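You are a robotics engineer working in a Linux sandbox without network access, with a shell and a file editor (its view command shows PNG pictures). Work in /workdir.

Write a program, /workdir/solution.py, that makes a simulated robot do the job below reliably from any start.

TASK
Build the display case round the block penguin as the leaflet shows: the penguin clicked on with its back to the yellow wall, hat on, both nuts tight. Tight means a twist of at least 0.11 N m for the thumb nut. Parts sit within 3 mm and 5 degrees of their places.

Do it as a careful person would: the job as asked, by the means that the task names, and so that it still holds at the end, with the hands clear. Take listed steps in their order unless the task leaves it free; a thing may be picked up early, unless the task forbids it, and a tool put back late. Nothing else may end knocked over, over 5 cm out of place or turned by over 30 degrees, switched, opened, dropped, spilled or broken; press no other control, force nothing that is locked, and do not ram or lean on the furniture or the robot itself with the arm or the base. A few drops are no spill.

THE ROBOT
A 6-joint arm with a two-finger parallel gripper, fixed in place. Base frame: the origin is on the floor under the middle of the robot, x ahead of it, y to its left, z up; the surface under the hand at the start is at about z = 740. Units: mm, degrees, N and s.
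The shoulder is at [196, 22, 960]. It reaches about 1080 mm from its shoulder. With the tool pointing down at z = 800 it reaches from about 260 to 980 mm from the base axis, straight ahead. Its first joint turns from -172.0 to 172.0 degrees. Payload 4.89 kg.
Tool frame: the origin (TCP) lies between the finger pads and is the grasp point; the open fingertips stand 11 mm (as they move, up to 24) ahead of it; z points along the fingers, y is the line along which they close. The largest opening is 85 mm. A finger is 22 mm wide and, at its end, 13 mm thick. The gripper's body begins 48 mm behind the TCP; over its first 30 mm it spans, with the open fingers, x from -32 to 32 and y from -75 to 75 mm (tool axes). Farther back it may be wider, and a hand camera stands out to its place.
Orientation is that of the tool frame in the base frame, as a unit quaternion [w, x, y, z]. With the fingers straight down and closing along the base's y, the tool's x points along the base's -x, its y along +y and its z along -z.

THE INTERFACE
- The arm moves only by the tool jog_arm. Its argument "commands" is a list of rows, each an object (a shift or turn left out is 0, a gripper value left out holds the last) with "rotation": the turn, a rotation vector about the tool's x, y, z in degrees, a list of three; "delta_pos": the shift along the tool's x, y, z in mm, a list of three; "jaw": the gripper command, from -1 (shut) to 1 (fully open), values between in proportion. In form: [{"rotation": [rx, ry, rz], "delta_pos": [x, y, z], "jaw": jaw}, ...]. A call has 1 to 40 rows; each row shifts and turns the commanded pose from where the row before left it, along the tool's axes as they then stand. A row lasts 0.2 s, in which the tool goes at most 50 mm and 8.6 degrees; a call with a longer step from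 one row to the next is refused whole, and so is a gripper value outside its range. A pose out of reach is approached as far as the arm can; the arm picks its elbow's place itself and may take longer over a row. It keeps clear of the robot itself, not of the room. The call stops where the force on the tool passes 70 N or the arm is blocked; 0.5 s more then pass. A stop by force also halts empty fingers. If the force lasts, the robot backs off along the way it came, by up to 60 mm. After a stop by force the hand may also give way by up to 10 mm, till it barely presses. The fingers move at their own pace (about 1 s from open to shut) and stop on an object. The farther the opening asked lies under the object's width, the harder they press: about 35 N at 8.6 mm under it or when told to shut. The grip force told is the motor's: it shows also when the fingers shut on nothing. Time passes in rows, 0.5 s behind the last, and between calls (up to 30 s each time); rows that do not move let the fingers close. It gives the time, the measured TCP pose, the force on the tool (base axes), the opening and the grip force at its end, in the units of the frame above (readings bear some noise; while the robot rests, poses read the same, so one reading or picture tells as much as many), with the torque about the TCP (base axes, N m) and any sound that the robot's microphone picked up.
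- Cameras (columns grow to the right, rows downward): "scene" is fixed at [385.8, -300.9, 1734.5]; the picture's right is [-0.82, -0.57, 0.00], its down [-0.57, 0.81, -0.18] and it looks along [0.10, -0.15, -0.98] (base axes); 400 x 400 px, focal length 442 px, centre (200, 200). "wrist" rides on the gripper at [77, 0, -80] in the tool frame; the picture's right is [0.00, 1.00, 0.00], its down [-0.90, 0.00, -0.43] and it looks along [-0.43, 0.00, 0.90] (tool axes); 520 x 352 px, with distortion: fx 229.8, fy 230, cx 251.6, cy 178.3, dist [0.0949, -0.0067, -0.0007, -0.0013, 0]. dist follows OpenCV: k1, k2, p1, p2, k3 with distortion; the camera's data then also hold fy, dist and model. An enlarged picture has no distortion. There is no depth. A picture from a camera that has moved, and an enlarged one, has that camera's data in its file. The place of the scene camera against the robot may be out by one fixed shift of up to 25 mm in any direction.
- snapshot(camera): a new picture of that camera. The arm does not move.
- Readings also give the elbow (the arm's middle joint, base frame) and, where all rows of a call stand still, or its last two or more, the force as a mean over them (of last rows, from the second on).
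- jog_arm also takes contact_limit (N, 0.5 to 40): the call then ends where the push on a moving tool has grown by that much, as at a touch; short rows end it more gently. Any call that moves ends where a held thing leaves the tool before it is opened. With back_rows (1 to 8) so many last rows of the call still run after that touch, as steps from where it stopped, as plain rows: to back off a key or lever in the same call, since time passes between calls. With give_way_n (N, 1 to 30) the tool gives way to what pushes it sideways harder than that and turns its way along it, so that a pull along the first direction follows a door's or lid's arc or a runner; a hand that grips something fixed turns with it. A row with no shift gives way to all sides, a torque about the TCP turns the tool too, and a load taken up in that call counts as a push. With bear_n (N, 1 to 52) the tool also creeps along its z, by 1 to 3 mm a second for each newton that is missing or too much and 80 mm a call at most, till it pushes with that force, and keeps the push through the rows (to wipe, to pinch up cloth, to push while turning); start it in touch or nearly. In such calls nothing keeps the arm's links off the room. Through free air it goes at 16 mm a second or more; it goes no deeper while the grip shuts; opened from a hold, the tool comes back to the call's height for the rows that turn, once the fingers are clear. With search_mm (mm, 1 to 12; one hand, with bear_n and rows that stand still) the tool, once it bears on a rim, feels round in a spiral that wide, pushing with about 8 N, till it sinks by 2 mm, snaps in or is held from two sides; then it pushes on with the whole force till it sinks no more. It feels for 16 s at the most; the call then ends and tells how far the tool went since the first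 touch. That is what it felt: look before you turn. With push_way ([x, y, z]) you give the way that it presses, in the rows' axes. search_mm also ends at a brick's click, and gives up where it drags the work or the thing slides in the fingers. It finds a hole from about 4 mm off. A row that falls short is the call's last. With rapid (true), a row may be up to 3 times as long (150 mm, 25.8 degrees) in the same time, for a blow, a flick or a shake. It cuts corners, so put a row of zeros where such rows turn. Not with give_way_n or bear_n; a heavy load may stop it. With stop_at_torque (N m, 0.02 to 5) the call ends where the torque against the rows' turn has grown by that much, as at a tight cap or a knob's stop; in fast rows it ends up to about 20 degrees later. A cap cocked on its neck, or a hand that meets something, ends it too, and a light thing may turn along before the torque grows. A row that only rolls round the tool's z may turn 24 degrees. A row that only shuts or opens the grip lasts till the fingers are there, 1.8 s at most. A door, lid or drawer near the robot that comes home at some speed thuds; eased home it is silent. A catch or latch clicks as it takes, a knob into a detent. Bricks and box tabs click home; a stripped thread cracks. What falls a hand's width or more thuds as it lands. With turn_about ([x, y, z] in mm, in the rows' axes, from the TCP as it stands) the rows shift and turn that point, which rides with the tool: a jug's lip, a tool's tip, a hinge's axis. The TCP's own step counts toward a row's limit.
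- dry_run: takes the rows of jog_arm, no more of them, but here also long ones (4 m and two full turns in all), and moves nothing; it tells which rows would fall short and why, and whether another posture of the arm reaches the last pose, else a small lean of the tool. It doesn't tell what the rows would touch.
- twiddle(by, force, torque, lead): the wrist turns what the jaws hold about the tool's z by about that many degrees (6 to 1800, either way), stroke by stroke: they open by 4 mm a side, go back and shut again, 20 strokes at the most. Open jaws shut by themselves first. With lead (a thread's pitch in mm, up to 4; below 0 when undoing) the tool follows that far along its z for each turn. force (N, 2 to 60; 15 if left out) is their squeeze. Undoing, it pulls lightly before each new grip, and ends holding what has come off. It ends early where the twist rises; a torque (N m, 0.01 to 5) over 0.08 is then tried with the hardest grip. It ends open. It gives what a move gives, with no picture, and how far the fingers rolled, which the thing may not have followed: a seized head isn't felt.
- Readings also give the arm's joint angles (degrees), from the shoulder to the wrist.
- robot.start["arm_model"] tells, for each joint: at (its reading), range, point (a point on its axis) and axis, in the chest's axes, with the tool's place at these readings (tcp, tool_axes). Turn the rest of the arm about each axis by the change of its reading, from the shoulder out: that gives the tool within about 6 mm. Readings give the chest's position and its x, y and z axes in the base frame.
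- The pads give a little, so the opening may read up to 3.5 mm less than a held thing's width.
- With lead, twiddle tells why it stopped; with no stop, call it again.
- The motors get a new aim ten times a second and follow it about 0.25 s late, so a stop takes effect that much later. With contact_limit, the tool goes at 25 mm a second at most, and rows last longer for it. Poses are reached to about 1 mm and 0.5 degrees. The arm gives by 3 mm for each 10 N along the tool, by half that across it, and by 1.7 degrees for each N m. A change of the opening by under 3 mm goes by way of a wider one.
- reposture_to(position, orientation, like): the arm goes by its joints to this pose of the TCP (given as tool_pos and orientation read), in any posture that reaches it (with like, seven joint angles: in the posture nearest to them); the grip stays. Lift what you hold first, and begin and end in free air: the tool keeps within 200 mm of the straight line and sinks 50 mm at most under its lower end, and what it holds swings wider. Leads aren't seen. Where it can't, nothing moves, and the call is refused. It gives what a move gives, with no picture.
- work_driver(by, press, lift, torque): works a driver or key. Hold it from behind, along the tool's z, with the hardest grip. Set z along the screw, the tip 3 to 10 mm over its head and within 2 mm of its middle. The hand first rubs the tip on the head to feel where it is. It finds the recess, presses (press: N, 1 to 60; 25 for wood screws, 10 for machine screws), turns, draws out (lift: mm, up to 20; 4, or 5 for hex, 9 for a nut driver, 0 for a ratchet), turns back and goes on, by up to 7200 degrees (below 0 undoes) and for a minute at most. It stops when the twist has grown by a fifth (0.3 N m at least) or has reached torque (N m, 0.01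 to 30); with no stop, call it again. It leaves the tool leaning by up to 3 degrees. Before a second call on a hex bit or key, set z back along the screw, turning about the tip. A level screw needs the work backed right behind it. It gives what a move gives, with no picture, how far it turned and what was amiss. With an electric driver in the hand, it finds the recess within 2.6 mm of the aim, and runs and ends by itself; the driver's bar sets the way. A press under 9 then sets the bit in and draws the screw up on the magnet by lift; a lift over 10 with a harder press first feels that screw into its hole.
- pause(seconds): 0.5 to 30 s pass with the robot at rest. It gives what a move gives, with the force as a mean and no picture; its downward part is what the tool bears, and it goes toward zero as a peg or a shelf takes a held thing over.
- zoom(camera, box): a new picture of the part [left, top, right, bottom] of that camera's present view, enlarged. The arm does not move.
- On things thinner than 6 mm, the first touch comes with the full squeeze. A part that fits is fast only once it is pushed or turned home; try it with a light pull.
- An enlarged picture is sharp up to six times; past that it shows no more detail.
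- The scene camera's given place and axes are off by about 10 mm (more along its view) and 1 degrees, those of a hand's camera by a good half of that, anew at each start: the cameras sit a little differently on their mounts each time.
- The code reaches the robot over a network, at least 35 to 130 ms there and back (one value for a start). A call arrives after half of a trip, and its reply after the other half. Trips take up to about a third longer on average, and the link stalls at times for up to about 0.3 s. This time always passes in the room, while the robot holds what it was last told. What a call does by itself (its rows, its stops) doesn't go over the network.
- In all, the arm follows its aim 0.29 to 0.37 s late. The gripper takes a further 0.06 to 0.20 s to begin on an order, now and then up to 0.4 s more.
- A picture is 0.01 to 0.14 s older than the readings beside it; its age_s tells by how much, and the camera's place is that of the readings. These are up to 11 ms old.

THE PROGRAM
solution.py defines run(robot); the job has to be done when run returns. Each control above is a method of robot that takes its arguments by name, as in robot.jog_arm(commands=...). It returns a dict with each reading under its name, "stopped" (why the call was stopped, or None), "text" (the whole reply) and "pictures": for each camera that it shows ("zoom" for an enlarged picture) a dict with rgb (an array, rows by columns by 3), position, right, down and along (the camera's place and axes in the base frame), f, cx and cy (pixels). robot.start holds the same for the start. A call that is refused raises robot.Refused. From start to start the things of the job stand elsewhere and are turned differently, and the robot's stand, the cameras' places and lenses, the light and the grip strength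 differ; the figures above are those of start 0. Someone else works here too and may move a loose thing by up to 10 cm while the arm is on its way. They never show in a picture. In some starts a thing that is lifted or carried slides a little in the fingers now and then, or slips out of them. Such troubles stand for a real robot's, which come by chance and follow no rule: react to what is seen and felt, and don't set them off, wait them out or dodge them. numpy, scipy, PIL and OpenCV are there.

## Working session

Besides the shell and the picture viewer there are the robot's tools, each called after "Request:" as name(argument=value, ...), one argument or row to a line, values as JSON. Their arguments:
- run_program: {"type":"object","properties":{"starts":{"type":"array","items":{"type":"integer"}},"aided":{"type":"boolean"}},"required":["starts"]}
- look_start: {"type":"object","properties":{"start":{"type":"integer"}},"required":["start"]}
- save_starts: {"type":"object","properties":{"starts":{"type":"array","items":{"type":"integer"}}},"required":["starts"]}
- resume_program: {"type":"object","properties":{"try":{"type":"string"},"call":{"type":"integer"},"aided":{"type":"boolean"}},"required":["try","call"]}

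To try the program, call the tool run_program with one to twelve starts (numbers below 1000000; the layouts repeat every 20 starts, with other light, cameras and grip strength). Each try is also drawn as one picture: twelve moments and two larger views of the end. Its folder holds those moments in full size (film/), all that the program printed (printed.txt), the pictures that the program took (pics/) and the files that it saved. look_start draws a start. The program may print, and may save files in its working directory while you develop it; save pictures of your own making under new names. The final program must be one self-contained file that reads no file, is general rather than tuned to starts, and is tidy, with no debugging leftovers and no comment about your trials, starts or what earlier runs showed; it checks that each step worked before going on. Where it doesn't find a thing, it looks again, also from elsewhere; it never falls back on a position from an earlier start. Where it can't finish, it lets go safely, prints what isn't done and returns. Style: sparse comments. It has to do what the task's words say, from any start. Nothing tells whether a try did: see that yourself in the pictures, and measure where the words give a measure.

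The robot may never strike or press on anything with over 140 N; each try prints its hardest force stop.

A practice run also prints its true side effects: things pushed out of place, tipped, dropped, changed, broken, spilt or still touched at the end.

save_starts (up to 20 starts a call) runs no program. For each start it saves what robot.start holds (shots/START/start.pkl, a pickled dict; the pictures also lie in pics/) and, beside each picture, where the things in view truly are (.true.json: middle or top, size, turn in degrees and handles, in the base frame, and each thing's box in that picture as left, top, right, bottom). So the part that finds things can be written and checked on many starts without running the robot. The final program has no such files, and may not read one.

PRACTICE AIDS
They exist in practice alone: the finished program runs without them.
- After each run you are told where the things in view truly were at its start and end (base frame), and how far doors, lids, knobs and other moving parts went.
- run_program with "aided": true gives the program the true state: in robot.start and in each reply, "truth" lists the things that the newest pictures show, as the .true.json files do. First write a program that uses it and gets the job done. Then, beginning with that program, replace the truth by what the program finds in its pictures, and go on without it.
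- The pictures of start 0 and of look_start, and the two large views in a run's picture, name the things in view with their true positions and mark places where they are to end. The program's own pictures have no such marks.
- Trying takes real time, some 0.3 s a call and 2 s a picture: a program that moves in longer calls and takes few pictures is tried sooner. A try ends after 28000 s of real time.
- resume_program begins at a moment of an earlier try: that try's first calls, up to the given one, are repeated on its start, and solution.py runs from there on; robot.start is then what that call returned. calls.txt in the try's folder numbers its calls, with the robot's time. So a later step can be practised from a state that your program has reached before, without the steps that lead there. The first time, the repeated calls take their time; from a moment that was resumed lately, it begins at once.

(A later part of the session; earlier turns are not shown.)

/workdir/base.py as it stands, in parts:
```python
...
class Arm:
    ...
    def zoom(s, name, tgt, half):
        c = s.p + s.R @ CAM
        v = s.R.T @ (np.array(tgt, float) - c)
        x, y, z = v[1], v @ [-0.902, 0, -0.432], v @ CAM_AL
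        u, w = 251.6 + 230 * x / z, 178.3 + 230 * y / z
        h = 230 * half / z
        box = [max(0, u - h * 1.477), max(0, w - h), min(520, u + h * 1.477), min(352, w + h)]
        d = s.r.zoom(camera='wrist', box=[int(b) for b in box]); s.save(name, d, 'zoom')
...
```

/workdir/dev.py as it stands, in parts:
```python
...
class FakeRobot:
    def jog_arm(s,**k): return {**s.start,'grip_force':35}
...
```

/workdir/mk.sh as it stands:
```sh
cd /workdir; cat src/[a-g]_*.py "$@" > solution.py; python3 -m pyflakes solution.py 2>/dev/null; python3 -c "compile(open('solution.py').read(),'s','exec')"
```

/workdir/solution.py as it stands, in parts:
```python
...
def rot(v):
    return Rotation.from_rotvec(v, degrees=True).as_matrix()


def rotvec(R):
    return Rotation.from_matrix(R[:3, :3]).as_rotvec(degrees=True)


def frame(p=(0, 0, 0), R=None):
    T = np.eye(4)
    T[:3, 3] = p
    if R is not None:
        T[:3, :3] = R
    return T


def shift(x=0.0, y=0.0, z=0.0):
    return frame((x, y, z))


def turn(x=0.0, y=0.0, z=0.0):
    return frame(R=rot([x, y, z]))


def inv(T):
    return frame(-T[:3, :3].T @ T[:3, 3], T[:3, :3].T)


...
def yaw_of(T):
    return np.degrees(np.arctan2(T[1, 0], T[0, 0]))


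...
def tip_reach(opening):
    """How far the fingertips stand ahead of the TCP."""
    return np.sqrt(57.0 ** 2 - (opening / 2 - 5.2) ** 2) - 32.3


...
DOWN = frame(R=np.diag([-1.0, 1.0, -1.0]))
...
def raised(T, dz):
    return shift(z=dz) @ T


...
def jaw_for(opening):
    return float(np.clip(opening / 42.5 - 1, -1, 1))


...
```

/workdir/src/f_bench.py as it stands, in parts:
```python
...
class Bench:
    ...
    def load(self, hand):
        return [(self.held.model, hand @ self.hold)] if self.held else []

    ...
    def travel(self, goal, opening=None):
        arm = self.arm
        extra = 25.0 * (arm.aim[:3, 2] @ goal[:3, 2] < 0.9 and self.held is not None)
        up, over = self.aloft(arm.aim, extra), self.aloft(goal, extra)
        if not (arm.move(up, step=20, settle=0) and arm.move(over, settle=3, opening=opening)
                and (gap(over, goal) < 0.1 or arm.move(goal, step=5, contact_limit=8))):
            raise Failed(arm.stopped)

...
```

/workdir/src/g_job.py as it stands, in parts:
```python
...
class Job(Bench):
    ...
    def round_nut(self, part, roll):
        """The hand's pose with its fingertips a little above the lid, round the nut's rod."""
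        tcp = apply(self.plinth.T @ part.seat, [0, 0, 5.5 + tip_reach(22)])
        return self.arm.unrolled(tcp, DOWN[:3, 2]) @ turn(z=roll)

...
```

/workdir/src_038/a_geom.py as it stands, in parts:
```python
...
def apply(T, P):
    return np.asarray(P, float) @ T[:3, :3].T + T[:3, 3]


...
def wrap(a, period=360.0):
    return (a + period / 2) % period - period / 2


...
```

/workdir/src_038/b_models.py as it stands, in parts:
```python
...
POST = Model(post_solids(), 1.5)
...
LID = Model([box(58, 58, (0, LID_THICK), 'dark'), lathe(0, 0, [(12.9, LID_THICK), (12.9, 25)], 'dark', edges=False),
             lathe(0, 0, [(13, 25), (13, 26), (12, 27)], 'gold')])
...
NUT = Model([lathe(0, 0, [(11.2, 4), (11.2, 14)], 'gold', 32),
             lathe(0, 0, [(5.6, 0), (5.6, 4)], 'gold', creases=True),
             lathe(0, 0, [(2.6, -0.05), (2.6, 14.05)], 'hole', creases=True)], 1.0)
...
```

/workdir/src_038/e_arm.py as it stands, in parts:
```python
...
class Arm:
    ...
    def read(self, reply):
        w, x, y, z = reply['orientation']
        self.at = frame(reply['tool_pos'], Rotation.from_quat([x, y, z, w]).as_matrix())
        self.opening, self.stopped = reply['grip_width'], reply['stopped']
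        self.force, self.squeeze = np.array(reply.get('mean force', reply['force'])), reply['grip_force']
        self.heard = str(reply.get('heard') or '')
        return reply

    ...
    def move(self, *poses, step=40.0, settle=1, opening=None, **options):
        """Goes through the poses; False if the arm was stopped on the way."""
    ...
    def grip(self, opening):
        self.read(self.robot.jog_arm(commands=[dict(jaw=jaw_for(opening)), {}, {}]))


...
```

View /workdir/v/m.png

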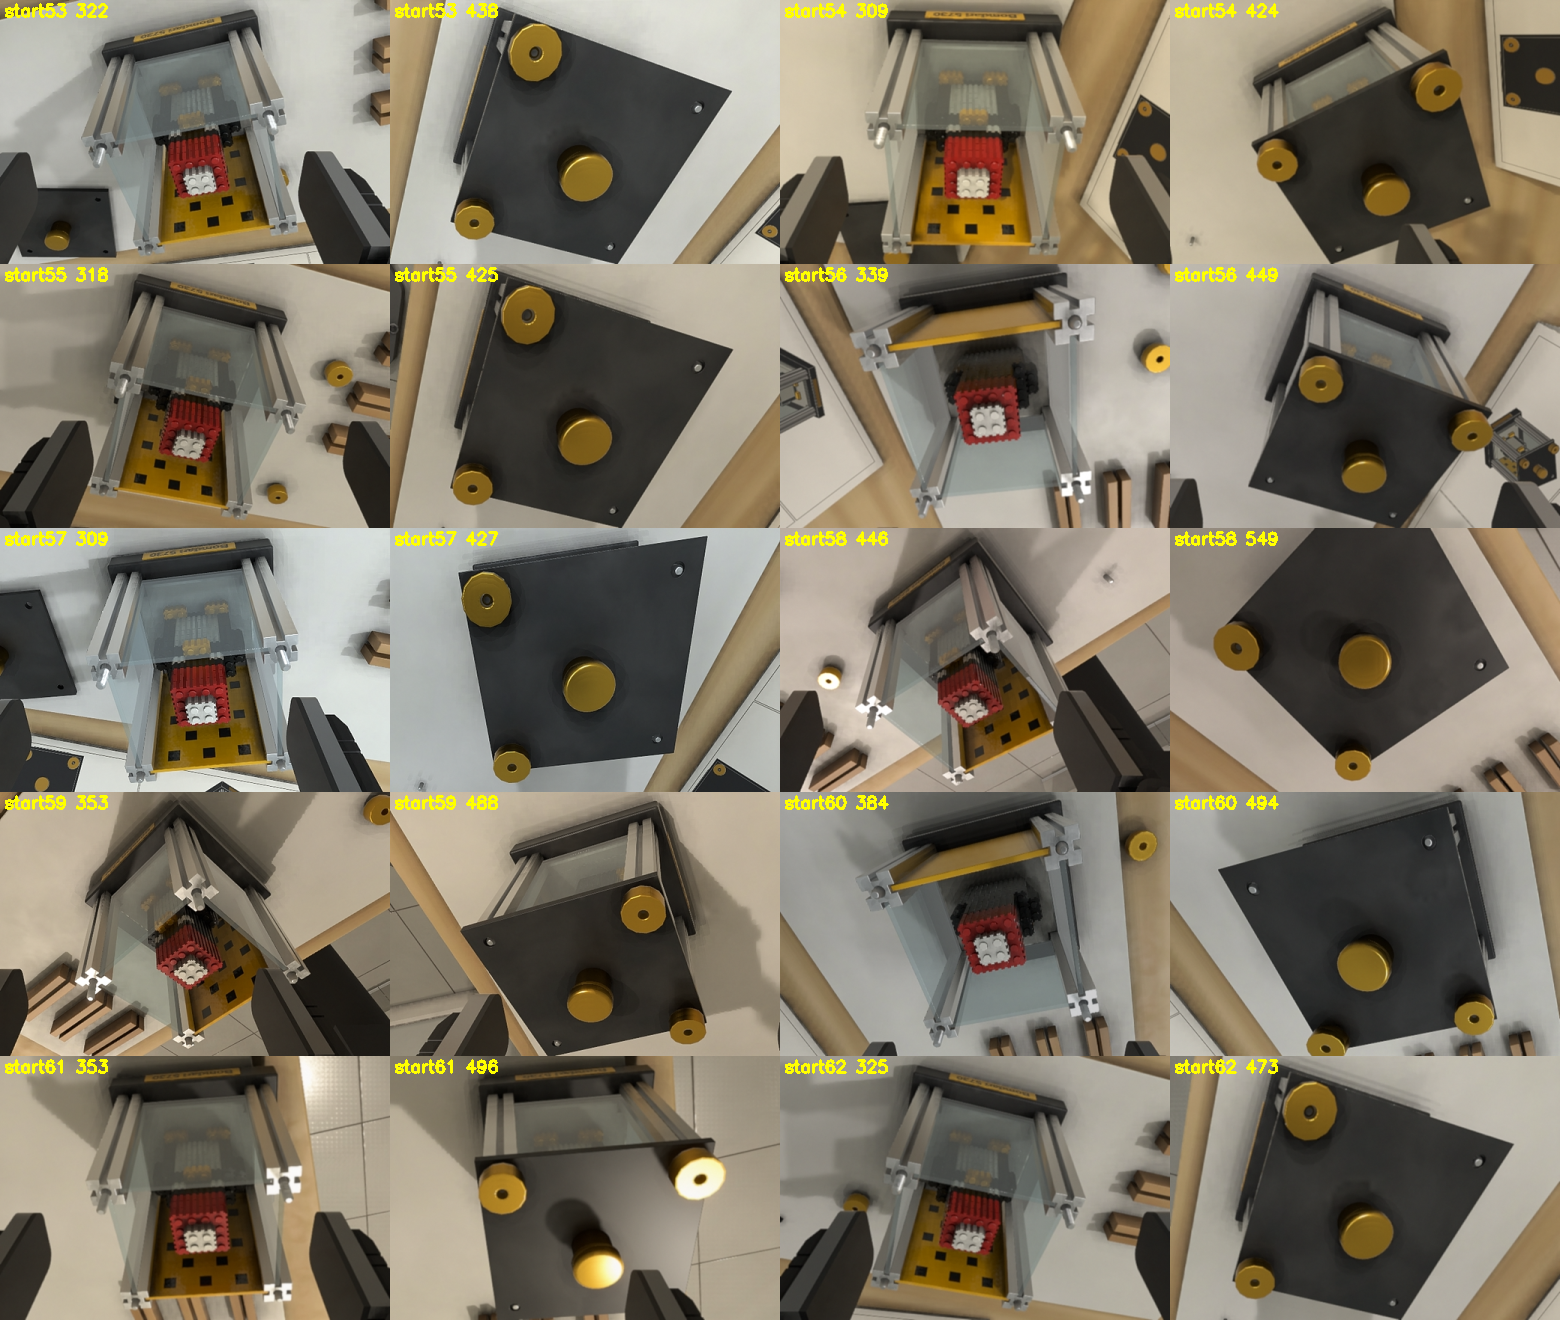

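```bash
cd /workdir && cp solution.py final_038.py && cat > t16.py <<'EOF'


def run(robot):
    print({k: v for k, v in robot.start.items() if k in ('tool_pos', 'grip_width')})
    r = robot.snapshot(camera='wrist')
    nuts = [t['centre'] for t in r['truth'] if t['name'] == 'thumb nut']
    print(nuts)
    if 'arm_model' not in robot.start:
        print('no arm model')
    def pose(r):
        w, x, y, z = r['orientation']
        return frame(r['tool_pos'], Rotation.from_quat([x, y, z, w]).as_matrix())
    r = robot.jog_arm(commands=[{}])
    def go(T, n=20, **o):
        nonlocal r
        A = pose(r)
        D = inv(A) @ T
        ps = [frame(D[:3, 3] * s, rot(rotvec(D) * s)) for s in np.linspace(0, 1, n + 1)]
        rows = [inv(a) @ b for a, b in zip(ps, ps[1:])]
        r = robot.jog_arm(commands=[dict(delta_pos=d[:3, 3].tolist(), rotation=rotvec(d).tolist()) for d in rows] + [{}] * 3, **o)
    yaw = yaw_of(pose(r) @ inv(DOWN))
    for c in nuts:
        T = shift(c[0], c[1], c[2] - 7 + 5.5 + tip_reach(22)) @ turn(z=yaw) @ DOWN
        go(raised(T, 60))
        r = robot.jog_arm(commands=[dict(jaw=jaw_for(34)), {}, {}])
        go(T, contact_limit=6)
        r = robot.jog_arm(commands=[dict(jaw=-1), {}, {}, {}])
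        t0 = r['torque'][2]
        print('nut', np.round(c, 1), 'width', r['grip_width'], 'grip', r['grip_force'], 'torque0', r['torque'])
        for k in range(1, 9):
            r = robot.jog_arm(commands=[dict(rotation=[0, 0, 1.0]), {}, {}, {}])
            print('  tighten', k, 'deg: torque', round(r['torque'][2] - t0, 3))
            if abs(r['torque'][2] - t0) > 0.2:
                break
        for j in range(1, 16):
            r = robot.jog_arm(commands=[dict(rotation=[0, 0, -1.0]), {}, {}, {}])
            print('  back', k - j, 'deg: torque', round(r['torque'][2] - t0, 3))
        r = robot.jog_arm(commands=[dict(jaw=jaw_for(34)), {}, {}])
        go(raised(pose(r), 60))
EOF
sh mk.sh t16.py
```

```text
(no output)
```

Request:
resume_program(
  try="runs/038_start53",
  call=389,
  aided=true,
)

```text
start 53: the program ran to its end; ended at 860 s after 60 calls; force stops 0; side effects: case pane1 on the floor; picture: runs/039_start53/film.png
truly, at the start (base frame, mm): case plinth middle [584.0, -408.0, 815.0], turned -136.0 degrees; corner post middle [416.0, -507.0, 798.0], turned -136.0 degrees; corner post middle [365.0, -555.0, 798.0], turned -136.0 degrees; acrylic pane middle [692.0, -231.0, 797.0], turned -136.0 degrees; acrylic pane middle [730.0, -271.0, 797.0], turned -136.0 degrees; acrylic pane middle [768.0, -311.0, 797.0], turned -136.0 degrees; case lid middle [547.0, -641.0, 761.0], turned -151.0 degrees; block penguin middle [683.0, -566.0, 786.0], turned -86.0 degrees; red bobble hat middle [759.0, -181.0, 760.0], turned -43.0 degrees; thumb nut middle [712.0, -455.0, 755.0], turned -151.0 degrees; thumb nut middle [619.0, -238.0, 755.0], turned -88.0 degrees; folded yellow t-shirt middle [258.0, -760.0, 771.0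], turned -134.0 degrees; folded yellow t-shirt middle [268.0, -764.0, 750.0], turned -136.0 degrees; case work board middle [622.0, -448.0, 754.0], turned -136.0 degrees
truly, at the end (base frame, mm): case plinth middle [584.0, -414.0, 815.0], turned -128.0 degrees; corner post middle [599.0, -249.0, 756.0], turned -46.0 degrees; corner post middle [365.0, -555.0, 798.0], turned -136.0 degrees; acrylic pane middle [809.0, -167.0, 1.0], turned -51.0 degrees; acrylic pane middle [730.0, -271.0, 797.0], turned -136.0 degrees; acrylic pane middle [768.0, -311.0, 797.0], turned -136.0 degrees; case lid middle [583.0, -412.0, 878.0], turned 51.0 degrees; block penguin middle [581.0, -412.0, 811.0], turned -129.0 degrees; thumb nut middle [712.0, -455.0, 755.0], turned -151.0 degrees; thumb nut middle [614.0, -226.0, 751.0], turned -134.0 degrees; case work board middle [622.0, -448.0, 754.0], turned -136.0 degrees
{'tool_pos': [522.3, -388.6, 1012.8], 'grip_width': 85.2}
[[712.0, -455.0, 755.0], [614.0, -226.0, 751.0]]
nut [ 712. -455.  755.] width 0.0 grip 25.7 torque0 [-0.01, 0.0, -0.01]
  tighten 1 deg: torque 0.03
  tighten 2 deg: torque 0.02
  tighten 3 deg: torque 0.01
  tighten 4 deg: torque 0.0
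  tighten 5 deg: torque 0.01
  tighten 6 deg: torque 0.02
  tighten 7 deg: torque 0.0
  tighten 8 deg: torque 0.02
  back 7 deg: torque 0.01
  back 6 deg: torque 0.04
  back 5 deg: torque 0.0
  back 4 deg: torque 0.0
  back 3 deg: torque -0.01
  back 2 deg: torque 0.03
  back 1 deg: torque 0.01
  back 0 deg: torque -0.02
  back -1 deg: torque -0.02
  back -2 deg: torque -0.03
  back -3 deg: torque 0.02
  back -4 deg: torque 0.01
  back -5 deg: torque 0.01
  back -6 deg: torque 0.04
  back -7 deg: torque 0.01
nut [ 614. -226.  751.] width 0.1 grip 28.3 torque0 [0.03, 0.02, 0.02]
  tighten 1 deg: torque -0.02
  tighten 2 deg: torque 0.0
  tighten 3 deg: torque -0.04
  tighten 4 deg: torque -0.01
  tighten 5 deg: torque -0.01
  tighten 6 deg: torque 0.01
  tighten 7 deg: torque -0.01
  tighten 8 deg: torque -0.03
  back 7 deg: torque -0.02
  back 6 deg: torque -0.01
  back 5 deg: torque -0.04
  back 4 deg: torque -0.02
  back 3 deg: torque -0.01
  back 2 deg: torque -0.05
  back 1 deg: torque 0.0
  back 0 deg: torque -0.02
  back -1 deg: torque -0.02
  back -2 deg: torque 0.02
  back -3 deg: torque 0.0
  back -4 deg: torque -0.01
  back -5 deg: torque -0.02
  back -6 deg: torque -0.04
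  back -7 deg: torque -0.04
```

View /workdir/runs/039_start53/film.png

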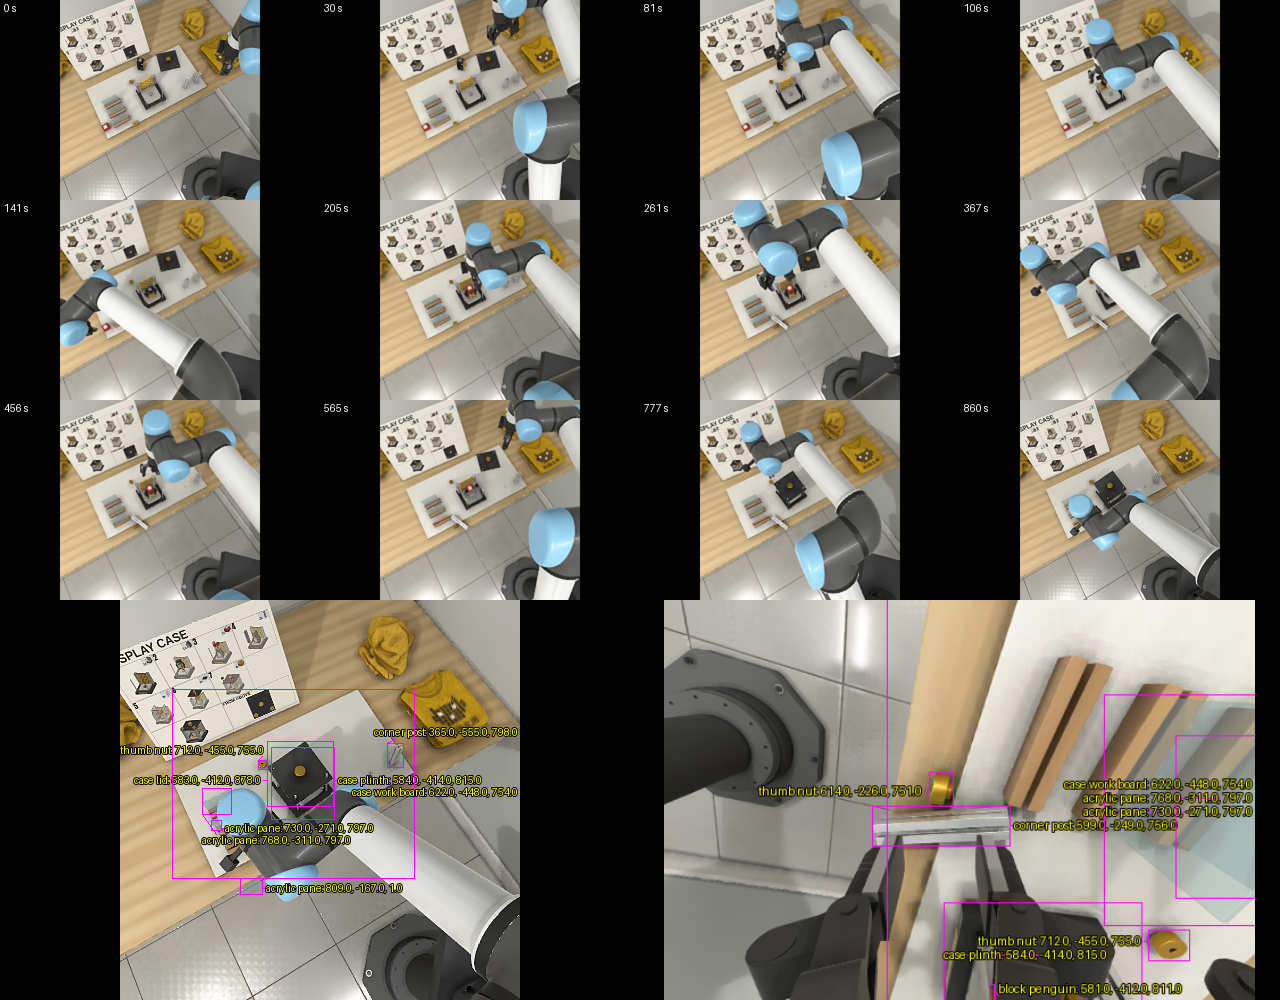

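```bash
cd /workdir && cp final_038.py solution.py; ls runs/039_start53; head -3 runs/039_start53/calls.txt; wc -l runs/039_start53/calls.txt; sed -n '1,3p;60,64p;100,104p' runs/038_start53/calls.txt; paste <(cut -c1-30 runs/038_start53/calls.txt) <(cut -c1-60 runs/039_start53/calls.txt) | awk 'NR%12==0' | head -40
```

```text
calls.txt
film
film.png
pics
printed.txt
solution.py
1 2.3 s jog_arm
2 5.2 s jog_arm
3 5.2 s zoom
449 runs/039_start53/calls.txt
1 2.3 s jog_arm
2 5.2 s jog_arm
3 5.2 s zoom
60 133.5 s zoom
61 134.4 s jog_arm
62 137.2 s jog_arm
63 137.3 s zoom
64 139.0 s jog_arm
100 210.2 s jog_arm
101 210.2 s zoom
102 211.1 s jog_arm
103 214.6 s jog_arm
104 214.6 s zoom
12 16.8 s zoom	12 16.8 s zoom
24 44.2 s zoom	24 44.1 s zoom
36 77.2 s zoom	36 77.0 s zoom
48 104.2 s jog_arm	48 103.6 s jog_arm
60 133.5 s zoom	60 132.7 s zoom
72 161.6 s jog_arm	72 160.7 s jog_arm
84 184.6 s jog_arm	84 183.6 s jog_arm
96 202.7 s jog_arm	96 201.8 s jog_arm
108 223.5 s zoom	108 222.6 s zoom
120 244.9 s zoom	120 244.2 s zoom
132 269.9 s jog_arm	132 262.1 s jog_arm
144 291.2 s zoom	144 283.3 s zoom
156 311.6 s zoom	156 303.7 s zoom
168 339.8 s jog_arm	168 343.1 s jog_arm
180 359.8 s jog_arm	180 363.1 s jog_arm
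192 382.7 s zoom	192 385.8 s zoom
204 406.9 s zoom	204 413.1 s zoom
216 426.5 s jog_arm	216 432.7 s jog_arm
228 448.1 s jog_arm	228 454.1 s jog_arm
240 472.1 s jog_arm	240 480.7 s jog_arm
252 492.0 s jog_arm	252 500.6 s jog_arm
264 518.0 s zoom	264 526.5 s zoom
276 542.4 s jog_arm	276 551.1 s jog_arm
288 558.2 s jog_arm	288 566.9 s jog_arm
300 586.9 s jog_arm	300 595.6 s jog_arm
312 606.2 s jog_arm	312 612.9 s jog_arm
324 633.8 s jog_arm	324 640.5 s jog_arm
336 651.0 s jog_arm	336 657.7 s jog_arm
348 823.1 s jog_arm	348 675.6 s jog_arm
360 852.7 s zoom	360 705.2 s zoom
372 871.5 s zoom	372 723.9 s zoom
384 1045.7 s jog_arm	384 745.5 s jog_arm
	396 768.1 s jog_arm
	408 785.5 s jog_arm
	420 807.1 s jog_arm
	432 831.3 s jog_arm
	444 848.7 s jog_arm
```

```bash
cd /workdir && tail -40 dbg.py
```

```text
    if hasattr(_top, _n): _traced(_top, _n)
_check = Job.check_hold
def check_hold(self, view, *a):
    pickle.dump(dict(model=_name(self.held.model), width=self.width, first=self.first_hold, hold=self.hold, others=[(_name(m), T) for m, T in self.blockers(view.hand, self.held)]), open('h%03d.pkl' % view.id, 'wb'))
    return _check(self, view, *a)
Job.check_hold = check_hold
_search = search
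def search(model, *a, **k):
    r = _search(model, *a, **k); note('      search', _name(model), ' '.join('%.2f' % s for s, _ in r)); return r
_shoot = Camera.shoot
def shoot(self, *a, **k):
    v = _shoot(self, *a, **k)
    DBG['views'] += 1; v.id = DBG['views']; v.truth = DBG['truth']
    pickle.dump(dict(rgb=v.rgb.astype(np.uint8), f=v.f, c=v.c, S=v.stated, opening=v.opening, on_hand=self.on_hand, error=self.error, at=self.arm.at, truth=DBG['truth']), open('v%03d.pkl' % v.id, 'wb'))
    return v
Camera.shoot = shoot
class Spy:
    def __init__(s, r):
        s.r = r; s.start = r.start; s.Refused = r.Refused; DBG['truth'] = r.start.get('truth')
    def __getattr__(s, k):
        def call(**kw):
            d = getattr(s.r, k)(**kw)
            DBG['calls'] += 1; DBG['t'] = d.get('t', DBG['t'])
            if d.get('truth'): DBG['truth'] = d['truth']
            extra = {a: b for a, b in d.items() if not a.startswith('stopped') and a not in ('stopped', 'text', 't', 'tool_pos', 'orientation', 'force', 'torque', 'grip_width', 'grip_force', 'joint angles', 'elbow', "joints allow a turn about the tool's z of", 'chest position', 'chest axes', 'truth', 'pictures', 'mean force')}
            opts = {a: b for a, b in kw.items() if a != 'commands'}
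            changed = abs(d.get('grip_width', DBG.get('w', 0)) - DBG.get('w', 0)) > 1; DBG['w'] = d.get('grip_width', DBG.get('w', 0))
            if 'tool_pos' in d and (changed or k not in ('jog_arm', 'zoom') or d['stopped'] or extra or np.linalg.norm(d['force']) > 4):
                note('   ', k, opts, '->', 'TOUCH' if 'changed by as much' in (d['stopped'] or '') else d['stopped'], d['tool_pos'], 'F', d.get('mean force', d['force']), 'M', d['torque'], 'w', d['grip_width'], d['grip_force'], extra or '')
            return d
        return call
_run = run
def run(robot):
    t, w = time.process_time(), time.time()
    try:
        _run(Spy(robot))
    except Exception:
        note(traceback.format_exc()); print("CRASH", traceback.format_exc().splitlines()[-1])
    finally:
        print('cpu %.0f wall %.0f pics %d' % (time.process_time() - t, time.time() - w, DBG['views']))
```

```bash
cd /workdir && cat > t16.py <<'EOF'


_let_go = Job.let_go
def let_go(self):
    arm = self.arm
    for part in self.parts[-2:]:
        if not part.placed:
            continue
        self.travel(self.round_nut(part, 0), 34)
        arm.grip(0)
        t0 = np.mean([self.robot.jog_arm(commands=[{}, {}])['torque'][2] for _ in range(4)])
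        out = []
        for k in range(1, 9):
            r = self.robot.jog_arm(commands=[dict(rotation=[0, 0, 1.0]), {}, {}, {}])
            out.append(round(r['torque'][2] - t0, 2))
            if abs(out[-1]) > 0.22:
                break
        back = []
        for j in range(k + 6):
            r = self.robot.jog_arm(commands=[dict(rotation=[0, 0, -1.0]), {}, {}, {}])
            back.append(round(r['torque'][2] - t0, 2))
        print(part.name, 'on by 1 deg:', *out, '| back:', *back)
        arm.read(r); arm.aim = arm.at.copy()
        arm.grip(34)
        arm.move(raised(arm.aim, 25), step=5, contact_limit=6)
    _let_go(self)
Job.let_go = let_go
EOF
sh mk.sh dbg.py t16.py
```

```text
(no output)
```

Request:
run_program(
  starts=[63,64,65,66,67,68],
  aided=true,
)

```text
start 63: the program ran to its end; ended at 1211 s after 427 calls; force stops 0; side effects: none; picture: runs/040_start63/film.png
truly, at the start (base frame, mm): case plinth middle [637.0, -474.0, 815.0], turned 93.0 degrees; corner post middle [365.0, -496.0, 798.0], turned -135.0 degrees; corner post middle [315.0, -546.0, 798.0], turned -135.0 degrees; acrylic pane middle [636.0, -216.0, 797.0], turned -135.0 degrees; acrylic pane middle [675.0, -256.0, 797.0], turned -135.0 degrees; acrylic pane middle [714.0, -295.0, 797.0], turned -135.0 degrees; case lid middle [427.0, -658.0, 761.0], turned 147.0 degrees; block penguin middle [540.0, -577.0, 786.0], turned 126.0 degrees; red bobble hat middle [452.0, -448.0, 760.0], turned -132.0 degrees; thumb nut middle [500.0, -302.0, 755.0], turned -59.0 degrees; thumb nut middle [424.0, -396.0, 755.0], turned 48.0 degrees; folded yellow t-shirt middle [188.0, -760.0, 771.0], turned -134.0 degrees; folded yellow t-shirt middle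 [197.0, -764.0, 750.0], turned -136.0 degrees
truly, at the end (base frame, mm): case plinth middle [637.0, -474.0, 815.0], turned 92.0 degrees; corner post middle [684.0, -518.0, 818.0], turned -88.0 degrees; corner post middle [681.0, -426.0, 818.0], turned -88.0 degrees; acrylic pane middle [682.0, -472.0, 817.0], turned -88.0 degrees; acrylic pane middle [634.0, -428.0, 817.0], turned 3.0 degrees; case lid middle [636.0, -474.0, 881.0], turned 2.0 degrees; block penguin middle [641.0, -474.0, 811.0], turned 92.0 degrees; thumb nut middle [681.0, -426.0, 880.0], turned 72.0 degrees; thumb nut middle [684.0, -518.0, 880.0], turned -61.0 degrees; case work board middle [570.0, -434.0, 754.0], turned -135.0 degrees; case leaflet middle [781.0, -632.0, 873.0], turned -138.0 degrees
The case is built.
left nut on by 1 deg: 0.06 0.08 0.06 0.07 0.05 0.03 0.03 0.01 | back: -0.09 -0.05 -0.08 -0.05 -0.07 -0.08 -0.02 -0.02 -0.03 -0.02 0.06 -0.03 0.04 0.05
right nut on by 1 deg: 0.04 -0.01 0.0 0.06 0.06 0.04 0.03 0.03 | back: 0.0 -0.02 -0.01 0.01 0.0 -0.07 -0.13 -0.08 -0.14 -0.19 -0.12 -0.16 -0.09 -0.16
cpu 119 wall 1480 pics 96

start 64: the program ran to its end; ended at 1359 s after 507 calls; force stops 0; side effects: none; picture: runs/040_start64/film.png
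truly, at the start (base frame, mm): case plinth middle [477.0, -371.0, 815.0], turned -69.0 degrees; corner post middle [284.0, -515.0, 798.0], turned -135.0 degrees; corner post middle [235.0, -564.0, 798.0], turned -135.0 degrees; acrylic pane middle [555.0, -234.0, 797.0], turned -135.0 degrees; acrylic pane middle [594.0, -273.0, 797.0], turned -135.0 degrees; acrylic pane middle [633.0, -312.0, 797.0], turned -135.0 degrees; case lid middle [454.0, -619.0, 761.0], turned 32.0 degrees; block penguin middle [352.0, -490.0, 786.0], turned -67.0 degrees; red bobble hat middle [709.0, -317.0, 760.0], turned -135.0 degrees; thumb nut middle [594.0, -474.0, 755.0], turned -137.0 degrees; thumb nut middle [710.0, -438.0, 755.0], turned -4.0 degrees
truly, at the end (base frame, mm): case plinth middle [476.0, -371.0, 815.0], turned -68.0 degrees; acrylic pane middle [459.0, -329.0, 817.0], turned 22.0 degrees; case lid middle [476.0, -371.0, 881.0], turned -68.0 degrees; thumb nut middle [450.0, -431.0, 880.0], turned 148.0 degrees; thumb nut middle [416.0, -345.0, 880.0], turned -131.0 degrees; case work board middle [490.0, -452.0, 754.0], turned -135.0 degrees; case leaflet middle [657.0, -687.0, 873.0], turned -138.0 degrees
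left nut: stopped in row 1: the held thing left the tool; the commanded pose is now the measured one
left nut: the left nut is not seen where it was
The case is built.
left nut on by 1 deg: 0.09 0.1 0.07 0.08 0.06 0.05 0.03 0.07 | back: -0.08 -0.06 -0.01 -0.03 -0.04 -0.07 -0.05 0.01 -0.08 -0.02 0.01 -0.02 -0.05 -0.03
right nut on by 1 deg: -0.05 0.01 0.04 -0.05 -0.04 -0.01 0.05 0.09 | back: -0.1 -0.11 -0.17 -0.16 -0.13 -0.1 -0.13 -0.12 -0.11 -0.14 -0.11 -0.09 -0.12 -0.14
cpu 184 wall 1671 pics 123

start 65: the program ran to its end; ended at 1260 s after 483 calls; force stops 0; side effects: none; picture: runs/040_start65/film.png
truly, at the start (base frame, mm): case plinth middle [410.0, -269.0, 815.0], turned 107.0 degrees; corner post middle [276.0, -348.0, 798.0], turned -136.0 degrees; corner post middle [225.0, -396.0, 798.0], turned -136.0 degrees; acrylic pane middle [552.0, -73.0, 797.0], turned -136.0 degrees; acrylic pane middle [590.0, -113.0, 797.0], turned -136.0 degrees; acrylic pane middle [628.0, -153.0, 797.0], turned -136.0 degrees; case lid middle [372.0, -528.0, 761.0], turned 83.0 degrees; block penguin middle [488.0, -434.0, 786.0], turned 69.0 degrees; red bobble hat middle [592.0, -289.0, 760.0], turned -42.0 degrees; thumb nut middle [678.0, -252.0, 755.0], turned 56.0 degrees; thumb nut middle [466.0, -136.0, 755.0], turned 157.0 degrees; case work board middle [482.0, -289.0, 754.0], turned -136.0 degrees
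truly, at the end (base frame, mm): case plinth middle [410.0, -268.0, 815.0], turned 108.0 degrees; corner post middle [440.0, -210.0, 818.0], turned -74.0 degrees; acrylic pane middle [396.0, -224.0, 817.0], turned -162.0 degrees; case lid middle [410.0, -269.0, 881.0], turned 17.0 degrees; thumb nut middle [467.0, -298.0, 880.0], turned -54.0 degrees; thumb nut middle [440.0, -211.0, 880.0], turned 62.0 degrees; case work board middle [482.0, -290.0, 754.0], turned -136.0 degrees; case leaflet middle [694.0, -486.0, 873.0], turned -134.0 degrees
lid: stopped in row 1: the held thing left the tool; the commanded pose is now the measured one
The case is built.
left nut on by 1 deg: 0.06 0.07 0.07 0.08 0.05 0.06 0.02 0.03 | back: -0.02 -0.06 -0.01 -0.06 -0.06 -0.06 -0.01 -0.06 -0.04 -0.01 -0.03 -0.02 -0.01 -0.01
right nut on by 1 deg: -0.0 0.01 0.01 -0.03 -0.02 0.02 -0.03 -0.03 | back: -0.04 -0.08 -0.04 -0.03 -0.07 -0.06 -0.06 -0.06 -0.06 -0.04 -0.07 -0.03 0.01 0.01
cpu 141 wall 1557 pics 113

start 66: the program ran to its end; ended at 1276 s after 485 calls; force stops 0; side effects: none; picture: runs/040_start66/film.png
truly, at the start (base frame, mm): case plinth middle [570.0, -435.0, 815.0], turned -143.0 degrees; corner post middle [354.0, -562.0, 798.0], turned -137.0 degrees; corner post middle [303.0, -609.0, 798.0], turned -137.0 degrees; acrylic pane middle [635.0, -291.0, 797.0], turned -137.0 degrees; acrylic pane middle [672.0, -331.0, 797.0], turned -137.0 degrees; acrylic pane middle [710.0, -372.0, 797.0], turned -137.0 degrees; case lid middle [493.0, -689.0, 761.0], turned 57.0 degrees; block penguin middle [269.0, -657.0, 782.0], turned -49.0 degrees; red bobble hat middle [428.0, -406.0, 758.0], turned 7.0 degrees; thumb nut middle [753.0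, -409.0, 755.0], turned -50.0 degrees; thumb nut middle [598.0, -598.0, 755.0], turned -85.0 degrees
truly, at the end (base frame, mm): case plinth middle [570.0, -435.0, 815.0], turned -143.0 degrees; corner post middle [580.0, -370.0, 818.0], turned 128.0 degrees; corner post middle [506.0, -425.0, 818.0], turned -54.0 degrees; acrylic pane middle [543.0, -398.0, 817.0], turned 37.0 degrees; case lid middle [570.0, -435.0, 881.0], turned -53.0 degrees; thumb nut middle [580.0, -370.0, 880.0], turned -120.0 degrees; thumb nut middle [506.0, -425.0, 880.0], turned -161.0 degrees; case work board middle [562.0, -507.0, 754.0], turned -137.0 degrees; case leaflet middle [743.0, -758.0, 873.0], turned -134.0 degrees
left post: stopped in row 1: the held thing left the tool; the commanded pose is now the measured one
The case is built.
left nut on by 1 deg: 0.02 0.05 0.02 -0.01 0.02 -0.03 0.0 0.0 | back: -0.12 -0.11 -0.09 -0.08 -0.07 -0.06 -0.09 -0.03 -0.06 -0.02 -0.06 -0.04 -0.03 -0.03
right nut on by 1 deg: 0.0 0.05 0.07 0.01 0.1 0.02 -0.01 0.05 | back: -0.11 -0.11 -0.08 -0.03 -0.07 -0.07 -0.06 -0.06 -0.04 -0.03 0.01 0.01 0.03 -0.11
cpu 150 wall 1592 pics 112

start 67: the program ran to its end; ended at 1133 s after 427 calls; force stops 0; side effects: none; picture: runs/040_start67/film.png
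truly, at the start (base frame, mm): case plinth middle [422.0, -308.0, 815.0], turned -124.0 degrees; corner post middle [240.0, -399.0, 798.0], turned -137.0 degrees; corner post middle [189.0, -446.0, 798.0], turned -137.0 degrees; acrylic pane middle [519.0, -126.0, 797.0], turned -137.0 degrees; acrylic pane middle [556.0, -166.0, 797.0], turned -137.0 degrees; acrylic pane middle [594.0, -207.0, 797.0], turned -137.0 degrees; case lid middle [365.0, -513.0, 761.0], turned -138.0 degrees; block penguin middle [224.0, -535.0, 786.0], turned 30.0 degrees; red bobble hat middle [604.0, -103.0, 760.0], turned 159.0 degrees; thumb nut middle [684.0, -250.0, 755.0], turned -84.0 degrees; thumb nut middle [548.0, -362.0, 755.0], turned 18.0 degrees; folded yellow t-shirt middle [81.0, -654.0, 771.0], turned -134.0 degrees; folded yellow t-shirt middle [91.0, -658.0, 750.0], turned -136.0 degrees; crumpled yellow t-shirt middle [284.0, -832.0, 773.0]; case work board middle [447.0, -342.0, 754.0], turned -137.0 degrees; case leaflet middle [643.0, -587.0, 873.0], turned -129.0 degrees
truly, at the end (base frame, mm): case plinth middle [422.0, -307.0, 815.0], turned -124.0 degrees; corner post middle [410.0, -243.0, 818.0], turned -34.0 degrees; corner post middle [358.0, -319.0, 818.0], turned -36.0 degrees; acrylic pane middle [384.0, -281.0, 817.0], turned -124.0 degrees; acrylic pane middle [448.0, -269.0, 817.0], turned 146.0 degrees; case lid middle [422.0, -306.0, 881.0], turned 56.0 degrees; block penguin middle [419.0, -305.0, 811.0], turned -124.0 degrees; thumb nut middle [410.0, -243.0, 880.0], turned 175.0 degrees; thumb nut middle [358.0, -319.0, 880.0], turned -172.0 degrees; case work board middle [447.0, -342.0, 754.0], turned -137.0 degrees; case leaflet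 middle [643.0, -587.0, 873.0], turned -129.0 degrees
The case is built.
left nut on by 1 deg: 0.07 0.03 0.02 0.08 0.03 0.01 0.02 0.02 | back: -0.1 -0.09 -0.01 -0.05 -0.08 -0.03 -0.04 -0.08 -0.06 -0.13 0.01 -0.05 -0.04 -0.03
right nut on by 1 deg: 0.04 0.11 0.07 0.13 0.12 0.11 0.13 0.09 | back: 0.05 0.01 -0.05 -0.06 -0.07 -0.12 -0.05 -0.05 -0.02 -0.05 0.0 -0.05 -0.02 -0.07
cpu 107 wall 1405 pics 96

start 68: the program ran to its end; ended at 1334 s after 508 calls; force stops 0; side effects: none; picture: runs/040_start68/film.png
truly, at the start (base frame, mm): case plinth middle [434.0, -372.0, 815.0], turned -30.0 degrees; corner post middle [284.0, -489.0, 798.0], turned -138.0 degrees; corner post middle [232.0, -537.0, 798.0], turned -138.0 degrees; acrylic pane middle [566.0, -220.0, 797.0], turned -138.0 degrees; acrylic pane middle [603.0, -261.0, 797.0], turned -138.0 degrees; acrylic pane middle [640.0, -301.0, 797.0], turned -138.0 degrees; case lid middle [285.0, -615.0, 761.0], turned 47.0 degrees; block penguin middle [379.0, -687.0, 786.0], turned 149.0 degrees; red bobble hat middle [709.0, -301.0, 760.0], turned -30.0 degrees; thumb nut middle [484.0, -566.0, 755.0], turned 136.0 degrees; thumb nut middle [627.0, -392.0, 755.0], turned -130.0 degrees; folded yellow t-shirt middle [117.0, -760.0, 771.0], turned -134.0 degrees; folded yellow t-shirt middle [127.0, -764.0, 750.0], turned -136.0 degrees
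truly, at the end (base frame, mm): case plinth middle [436.0, -372.0, 815.0], turned -29.0 degrees; corner post middle [454.0, -435.0, 818.0], turned -29.0 degrees; acrylic pane middle [476.0, -394.0, 817.0], turned -119.0 degrees; acrylic pane middle [396.0, -350.0, 817.0], turned -119.0 degrees; case lid middle [436.0, -372.0, 881.0], turned -29.0 degrees; thumb nut middle [453.0, -435.0, 880.0], turned 12.0 degrees; thumb nut middle [373.0, -390.0, 880.0], turned 141.0 degrees; case work board middle [492.0, -435.0, 754.0], turned -138.0 degrees; case leaflet middle [622.0, -738.0, 873.0], turned -137.0 degrees
right post: stopped in row 12: the held thing left the tool; the commanded pose is now the measured one
right post: stopped in row 8: the held thing left the tool; the commanded pose is now the measured one
The case is built.
left nut on by 1 deg: 0.05 0.1 0.1 0.11 0.13 0.13 0.12 0.1 | back: 0.0 0.01 0.0 0.02 0.02 0.0 -0.01 0.01 -0.01 0.03 0.02 -0.01 0.0 0.05
right nut on by 1 deg: 0.0 0.04 0.0 0.09 0.07 0.04 0.01 0.05 | back: -0.11 -0.1 -0.1 -0.04 -0.07 -0.01 -0.06 -0.01 0.03 -0.02 -0.11 -0.1 -0.13 -0.13
cpu 183 wall 1682 pics 119
```

```bash
cd /workdir && for s in 63 65 68; do echo == $s; grep -n twiddle runs/040_start$s/log.txt | cut -c1-420; done; python3 - <<'EOF'
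import pickle,glob
for s in range(63,69):
    fs=sorted(glob.glob(f'/workdir/runs/040_start{s}/v[0-9]*.pkl'))
    tr=pickle.load(open(fs[-1],'rb'))['truth']
    print(s,[(t['name'][-6:],t['centre'],t['yaw'],t.get('foot_top_z')) for t in tr if t['name'] in('thumb nut','case plinth')])
print([t for t in tr if t['name']=='thumb nut'][0])
EOF
```

```text
== 63
276:[316 764s]     twiddle {'by': 1200, 'force': 15, 'torque': 0.17, 'lead': 1.5} -> None [685.4, -517.3, 902.8] F [0.18, 0.15, -0.12] M [0.0, 0.01, -0.03] w 32.6 0.0 {'fingers rolled': 1060.0, 'strokes': 7}
277:[318 828s]     twiddle {'by': 1200, 'force': 15, 'torque': 0.17, 'lead': 1.5} -> None [685.3, -517.5, 899.2] F [-0.08, -0.01, -0.31] M [0.03, 0.01, 0.02] w 32.5 0.0 {'fingers rolled': 900.0, 'strokes': 6}
278:[320 865s]     twiddle {'by': 1200, 'force': 15, 'torque': 0.17, 'lead': 1.5} -> the twist at the wrist rose to the torque asked for [685.2, -517.2, 900.4] F [-0.01, 0.2, 0.03] M [-0.02, -0.01, 0.0] w 32.6 0.1 {'fingers rolled': 238.0, 'strokes': 4}
305:[351 983s]     twiddle {'by': 1200, 'force': 15, 'torque': 0.17, 'lead': 1.5} -> None [680.8, -425.9, 904.8] F [0.13, 0.04, -0.23] M [0.01, 0.02, 0.02] w 34.7 0.1 {'fingers rolled': 1040.0, 'strokes': 7}
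306:[353 1046s]     twiddle {'by': 1200, 'force': 15, 'torque': 0.17, 'lead': 1.5} -> None [681.0, -425.7, 898.4] F [-0.21, 0.19, 0.15] M [-0.01, 0.01, -0.04] w 34.7 0.1 {'fingers rolled': 900.0, 'strokes': 6}
307:[355 1093s]     twiddle {'by': 1200, 'force': 15, 'torque': 0.17, 'lead': 1.5} -> the twist at the wrist rose to the torque asked for [680.5, -425.5, 900.4] F [0.0, -0.06, 0.07] M [-0.01, -0.01, 0.01] w 33.0 0.1 {'fingers rolled': 361.0, 'strokes': 5}
== 65
319:[372 832s]     twiddle {'by': 1200, 'force': 15, 'torque': 0.17, 'lead': 1.5} -> None [467.7, -298.7, 903.7] F [0.1, -0.1, -0.14] M [0.02, -0.04, 0.01] w 34.7 0.1 {'fingers rolled': 1040.0, 'strokes': 7}
320:[374 894s]     twiddle {'by': 1200, 'force': 15, 'torque': 0.17, 'lead': 1.5} -> None [467.4, -298.4, 900.3] F [-0.2, -0.06, -0.31] M [0.0, 0.0, 0.01] w 35.0 0.0 {'fingers rolled': 900.0, 'strokes': 6}
321:[376 931s]     twiddle {'by': 1200, 'force': 15, 'torque': 0.17, 'lead': 1.5} -> the twist at the wrist rose to the torque asked for [467.5, -298.9, 900.4] F [0.12, 0.11, -0.03] M [0.02, 0.02, 0.01] w 34.7 0.0 {'fingers rolled': 266.0, 'strokes': 4}
348:[407 1049s]     twiddle {'by': 1200, 'force': 15, 'torque': 0.17, 'lead': 1.5} -> None [439.9, -210.8, 901.8] F [-0.1, -0.04, -0.01] M [0.0, 0.0, -0.02] w 34.7 0.0 {'fingers rolled': 1040.0, 'strokes': 7}
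349:[409 1112s]     twiddle {'by': 1200, 'force': 15, 'torque': 0.17, 'lead': 1.5} -> None [439.5, -210.8, 900.5] F [0.13, -0.07, -0.01] M [0.0, 0.01, 0.0] w 32.9 0.0 {'fingers rolled': 900.0, 'strokes': 6}
350:[411 1148s]     twiddle {'by': 1200, 'force': 15, 'torque': 0.17, 'lead': 1.5} -> the twist at the wrist rose to the torque asked for [440.0, -210.5, 900.3] F [0.0, -0.15, 0.09] M [-0.01, 0.02, -0.02] w 32.9 0.2 {'fingers rolled': 265.0, 'strokes': 4}
== 68
342:[393 881s]     twiddle {'by': 1200, 'force': 15, 'torque': 0.17, 'lead': 1.5} -> None [371.5, -389.1, 902.9] F [0.11, 0.11, -0.8] M [-0.02, -0.02, 0.0] w 34.8 0.0 {'fingers rolled': 1060.0, 'strokes': 7}
343:[395 943s]     twiddle {'by': 1200, 'force': 15, 'torque': 0.17, 'lead': 1.5} -> None [371.4, -388.9, 898.7] F [-0.1, 0.19, -0.21] M [0.03, 0.0, 0.01] w 34.8 0.0 {'fingers rolled': 900.0, 'strokes': 6}
344:[397 979s]     twiddle {'by': 1200, 'force': 15, 'torque': 0.17, 'lead': 1.5} -> the twist at the wrist rose to the torque asked for [371.5, -389.3, 900.8] F [-0.02, 0.16, 0.06] M [0.0, -0.04, 0.0] w 34.8 0.0 {'fingers rolled': 233.0, 'strokes': 4}
375:[432 1123s]     twiddle {'by': 1200, 'force': 15, 'torque': 0.17, 'lead': 1.5} -> None [453.1, -435.0, 904.4] F [-0.24, -0.05, -0.24] M [-0.02, 0.0, 0.01] w 32.5 0.1 {'fingers rolled': 1050.0, 'strokes': 7}
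376:[434 1185s]     twiddle {'by': 1200, 'force': 15, 'torque': 0.17, 'lead': 1.5} -> None [453.0, -435.1, 900.1] F [0.08, 0.1, -0.2] M [0.0, 0.0, 0.03] w 32.5 0.1 {'fingers rolled': 900.0, 'strokes': 6}
377:[436 1221s]     twiddle {'by': 1200, 'force': 15, 'torque': 0.17, 'lead': 1.5} -> the twist at the wrist rose to the torque asked for [452.8, -435.4, 901.2] F [0.04, 0.18, -0.03] M [0.01, 0.02, -0.02] w 32.7 0.1 {'fingers rolled': 241.0, 'strokes': 4}
63 [('plinth', [637.0, -474.0, 815.0], 93.0, [748.0, 883.0]), ('mb nut', [681.0, -426.0, 880.0], 73.0, [873.0, 887.0]), ('mb nut', [685.0, -517.0, 880.0], -59.0, [873.0, 887.0])]
64 [('plinth', [477.0, -371.0, 815.0], -69.0, [748.0, 883.0]), ('mb nut', [450.0, -430.0, 880.0], 144.0, [873.0, 887.0]), ('mb nut', [417.0, -345.0, 880.0], -145.0, [873.0, 887.0])]
65 [('plinth', [410.0, -268.0, 815.0], 108.0, [748.0, 883.0]), ('mb nut', [468.0, -298.0, 880.0], -56.0, [873.0, 887.0]), ('mb nut', [440.0, -210.0, 880.0], 48.0, [873.0, 887.0])]
66 [('plinth', [570.0, -435.0, 815.0], -144.0, [748.0, 883.0]), ('mb nut', [580.0, -370.0, 880.0], -134.0, [873.0, 887.0]), ('mb nut', [506.0, -425.0, 880.0], -156.0, [873.0, 887.0])]
67 [('plinth', [421.0, -307.0, 815.0], -124.0, [748.0, 883.0]), ('mb nut', [409.0, -243.0, 880.0], 171.0, [873.0, 887.0]), ('mb nut', [358.0, -319.0, 880.0], -176.0, [873.0, 887.0])]
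68 [('plinth', [435.0, -372.0, 815.0], -29.0, [748.0, 883.0]), ('mb nut', [453.0, -435.0, 880.0], 16.0, [873.0, 887.0]), ('mb nut', [373.0, -390.0, 880.0], 132.0, [873.0, 887.0])]
{'name': 'thumb nut', 'centre': [453.0, -435.0, 880.0], 'size': [23.0, 23.0, 14.0], 'yaw': 16.0, 'tilt': 0, 'foot_top_z': [873.0, 887.0]}
```

```bash
cd /workdir && cat > t16.py <<'EOF'


_assemble = Job.assemble
def assemble(self, part):
    if part.model in (POST, LID, NUT):
        _assemble(self, part)
Job.assemble = assemble

_let_go = Job.let_go
def let_go(self):
    arm = self.arm
    def yaw(part):
        r = self.robot.zoom(camera='wrist', box=[100, 100, 420, 316])
        c = apply(part.T, [0, 0, 7])
        ts = [t for t in r['truth'] if t['name'] == 'thumb nut' and np.linalg.norm(t['centre'] - c) < 10]
        return ts[0]['yaw'] if ts else np.nan
    for part in self.parts[-2:]:
        if not part.placed:
            continue
        self.travel(self.round_nut(part, 0), 34)
        y0, out = yaw(part), []
        for tq in (0.11, 0.11, 0.14, 0.17, 0.20, 0.25, 0.3, 0.4):
            arm.grip(0)
            a = arm.at.copy()
            arm.read(self.robot.jog_arm(commands=[dict(rotation=[0, 0, 1.5])] * 20, stop_at_torque=tq))
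            arm.aim, stopped, heard = arm.at.copy(), bool(arm.stopped), arm.heard
            went = rotvec(inv(a) @ arm.at)[2]
            arm.grip(34)
            out.append('%.2f:%s hand %.0f nut %.0f %s' % (tq, 'stop' if stopped else 'FREE', went, wrap(y0 - yaw(part)), heard))
            arm.move(self.round_nut(part, 0), step=2, settle=2)
        print(part.name, 'strength %.0f' % self.strength, ' | '.join(out))
        arm.move(raised(arm.aim, 25), step=5, contact_limit=6)
    _let_go(self)
Job.let_go = let_go
EOF
sh mk.sh dbg.py t16.py
```

```text
(no output)
```

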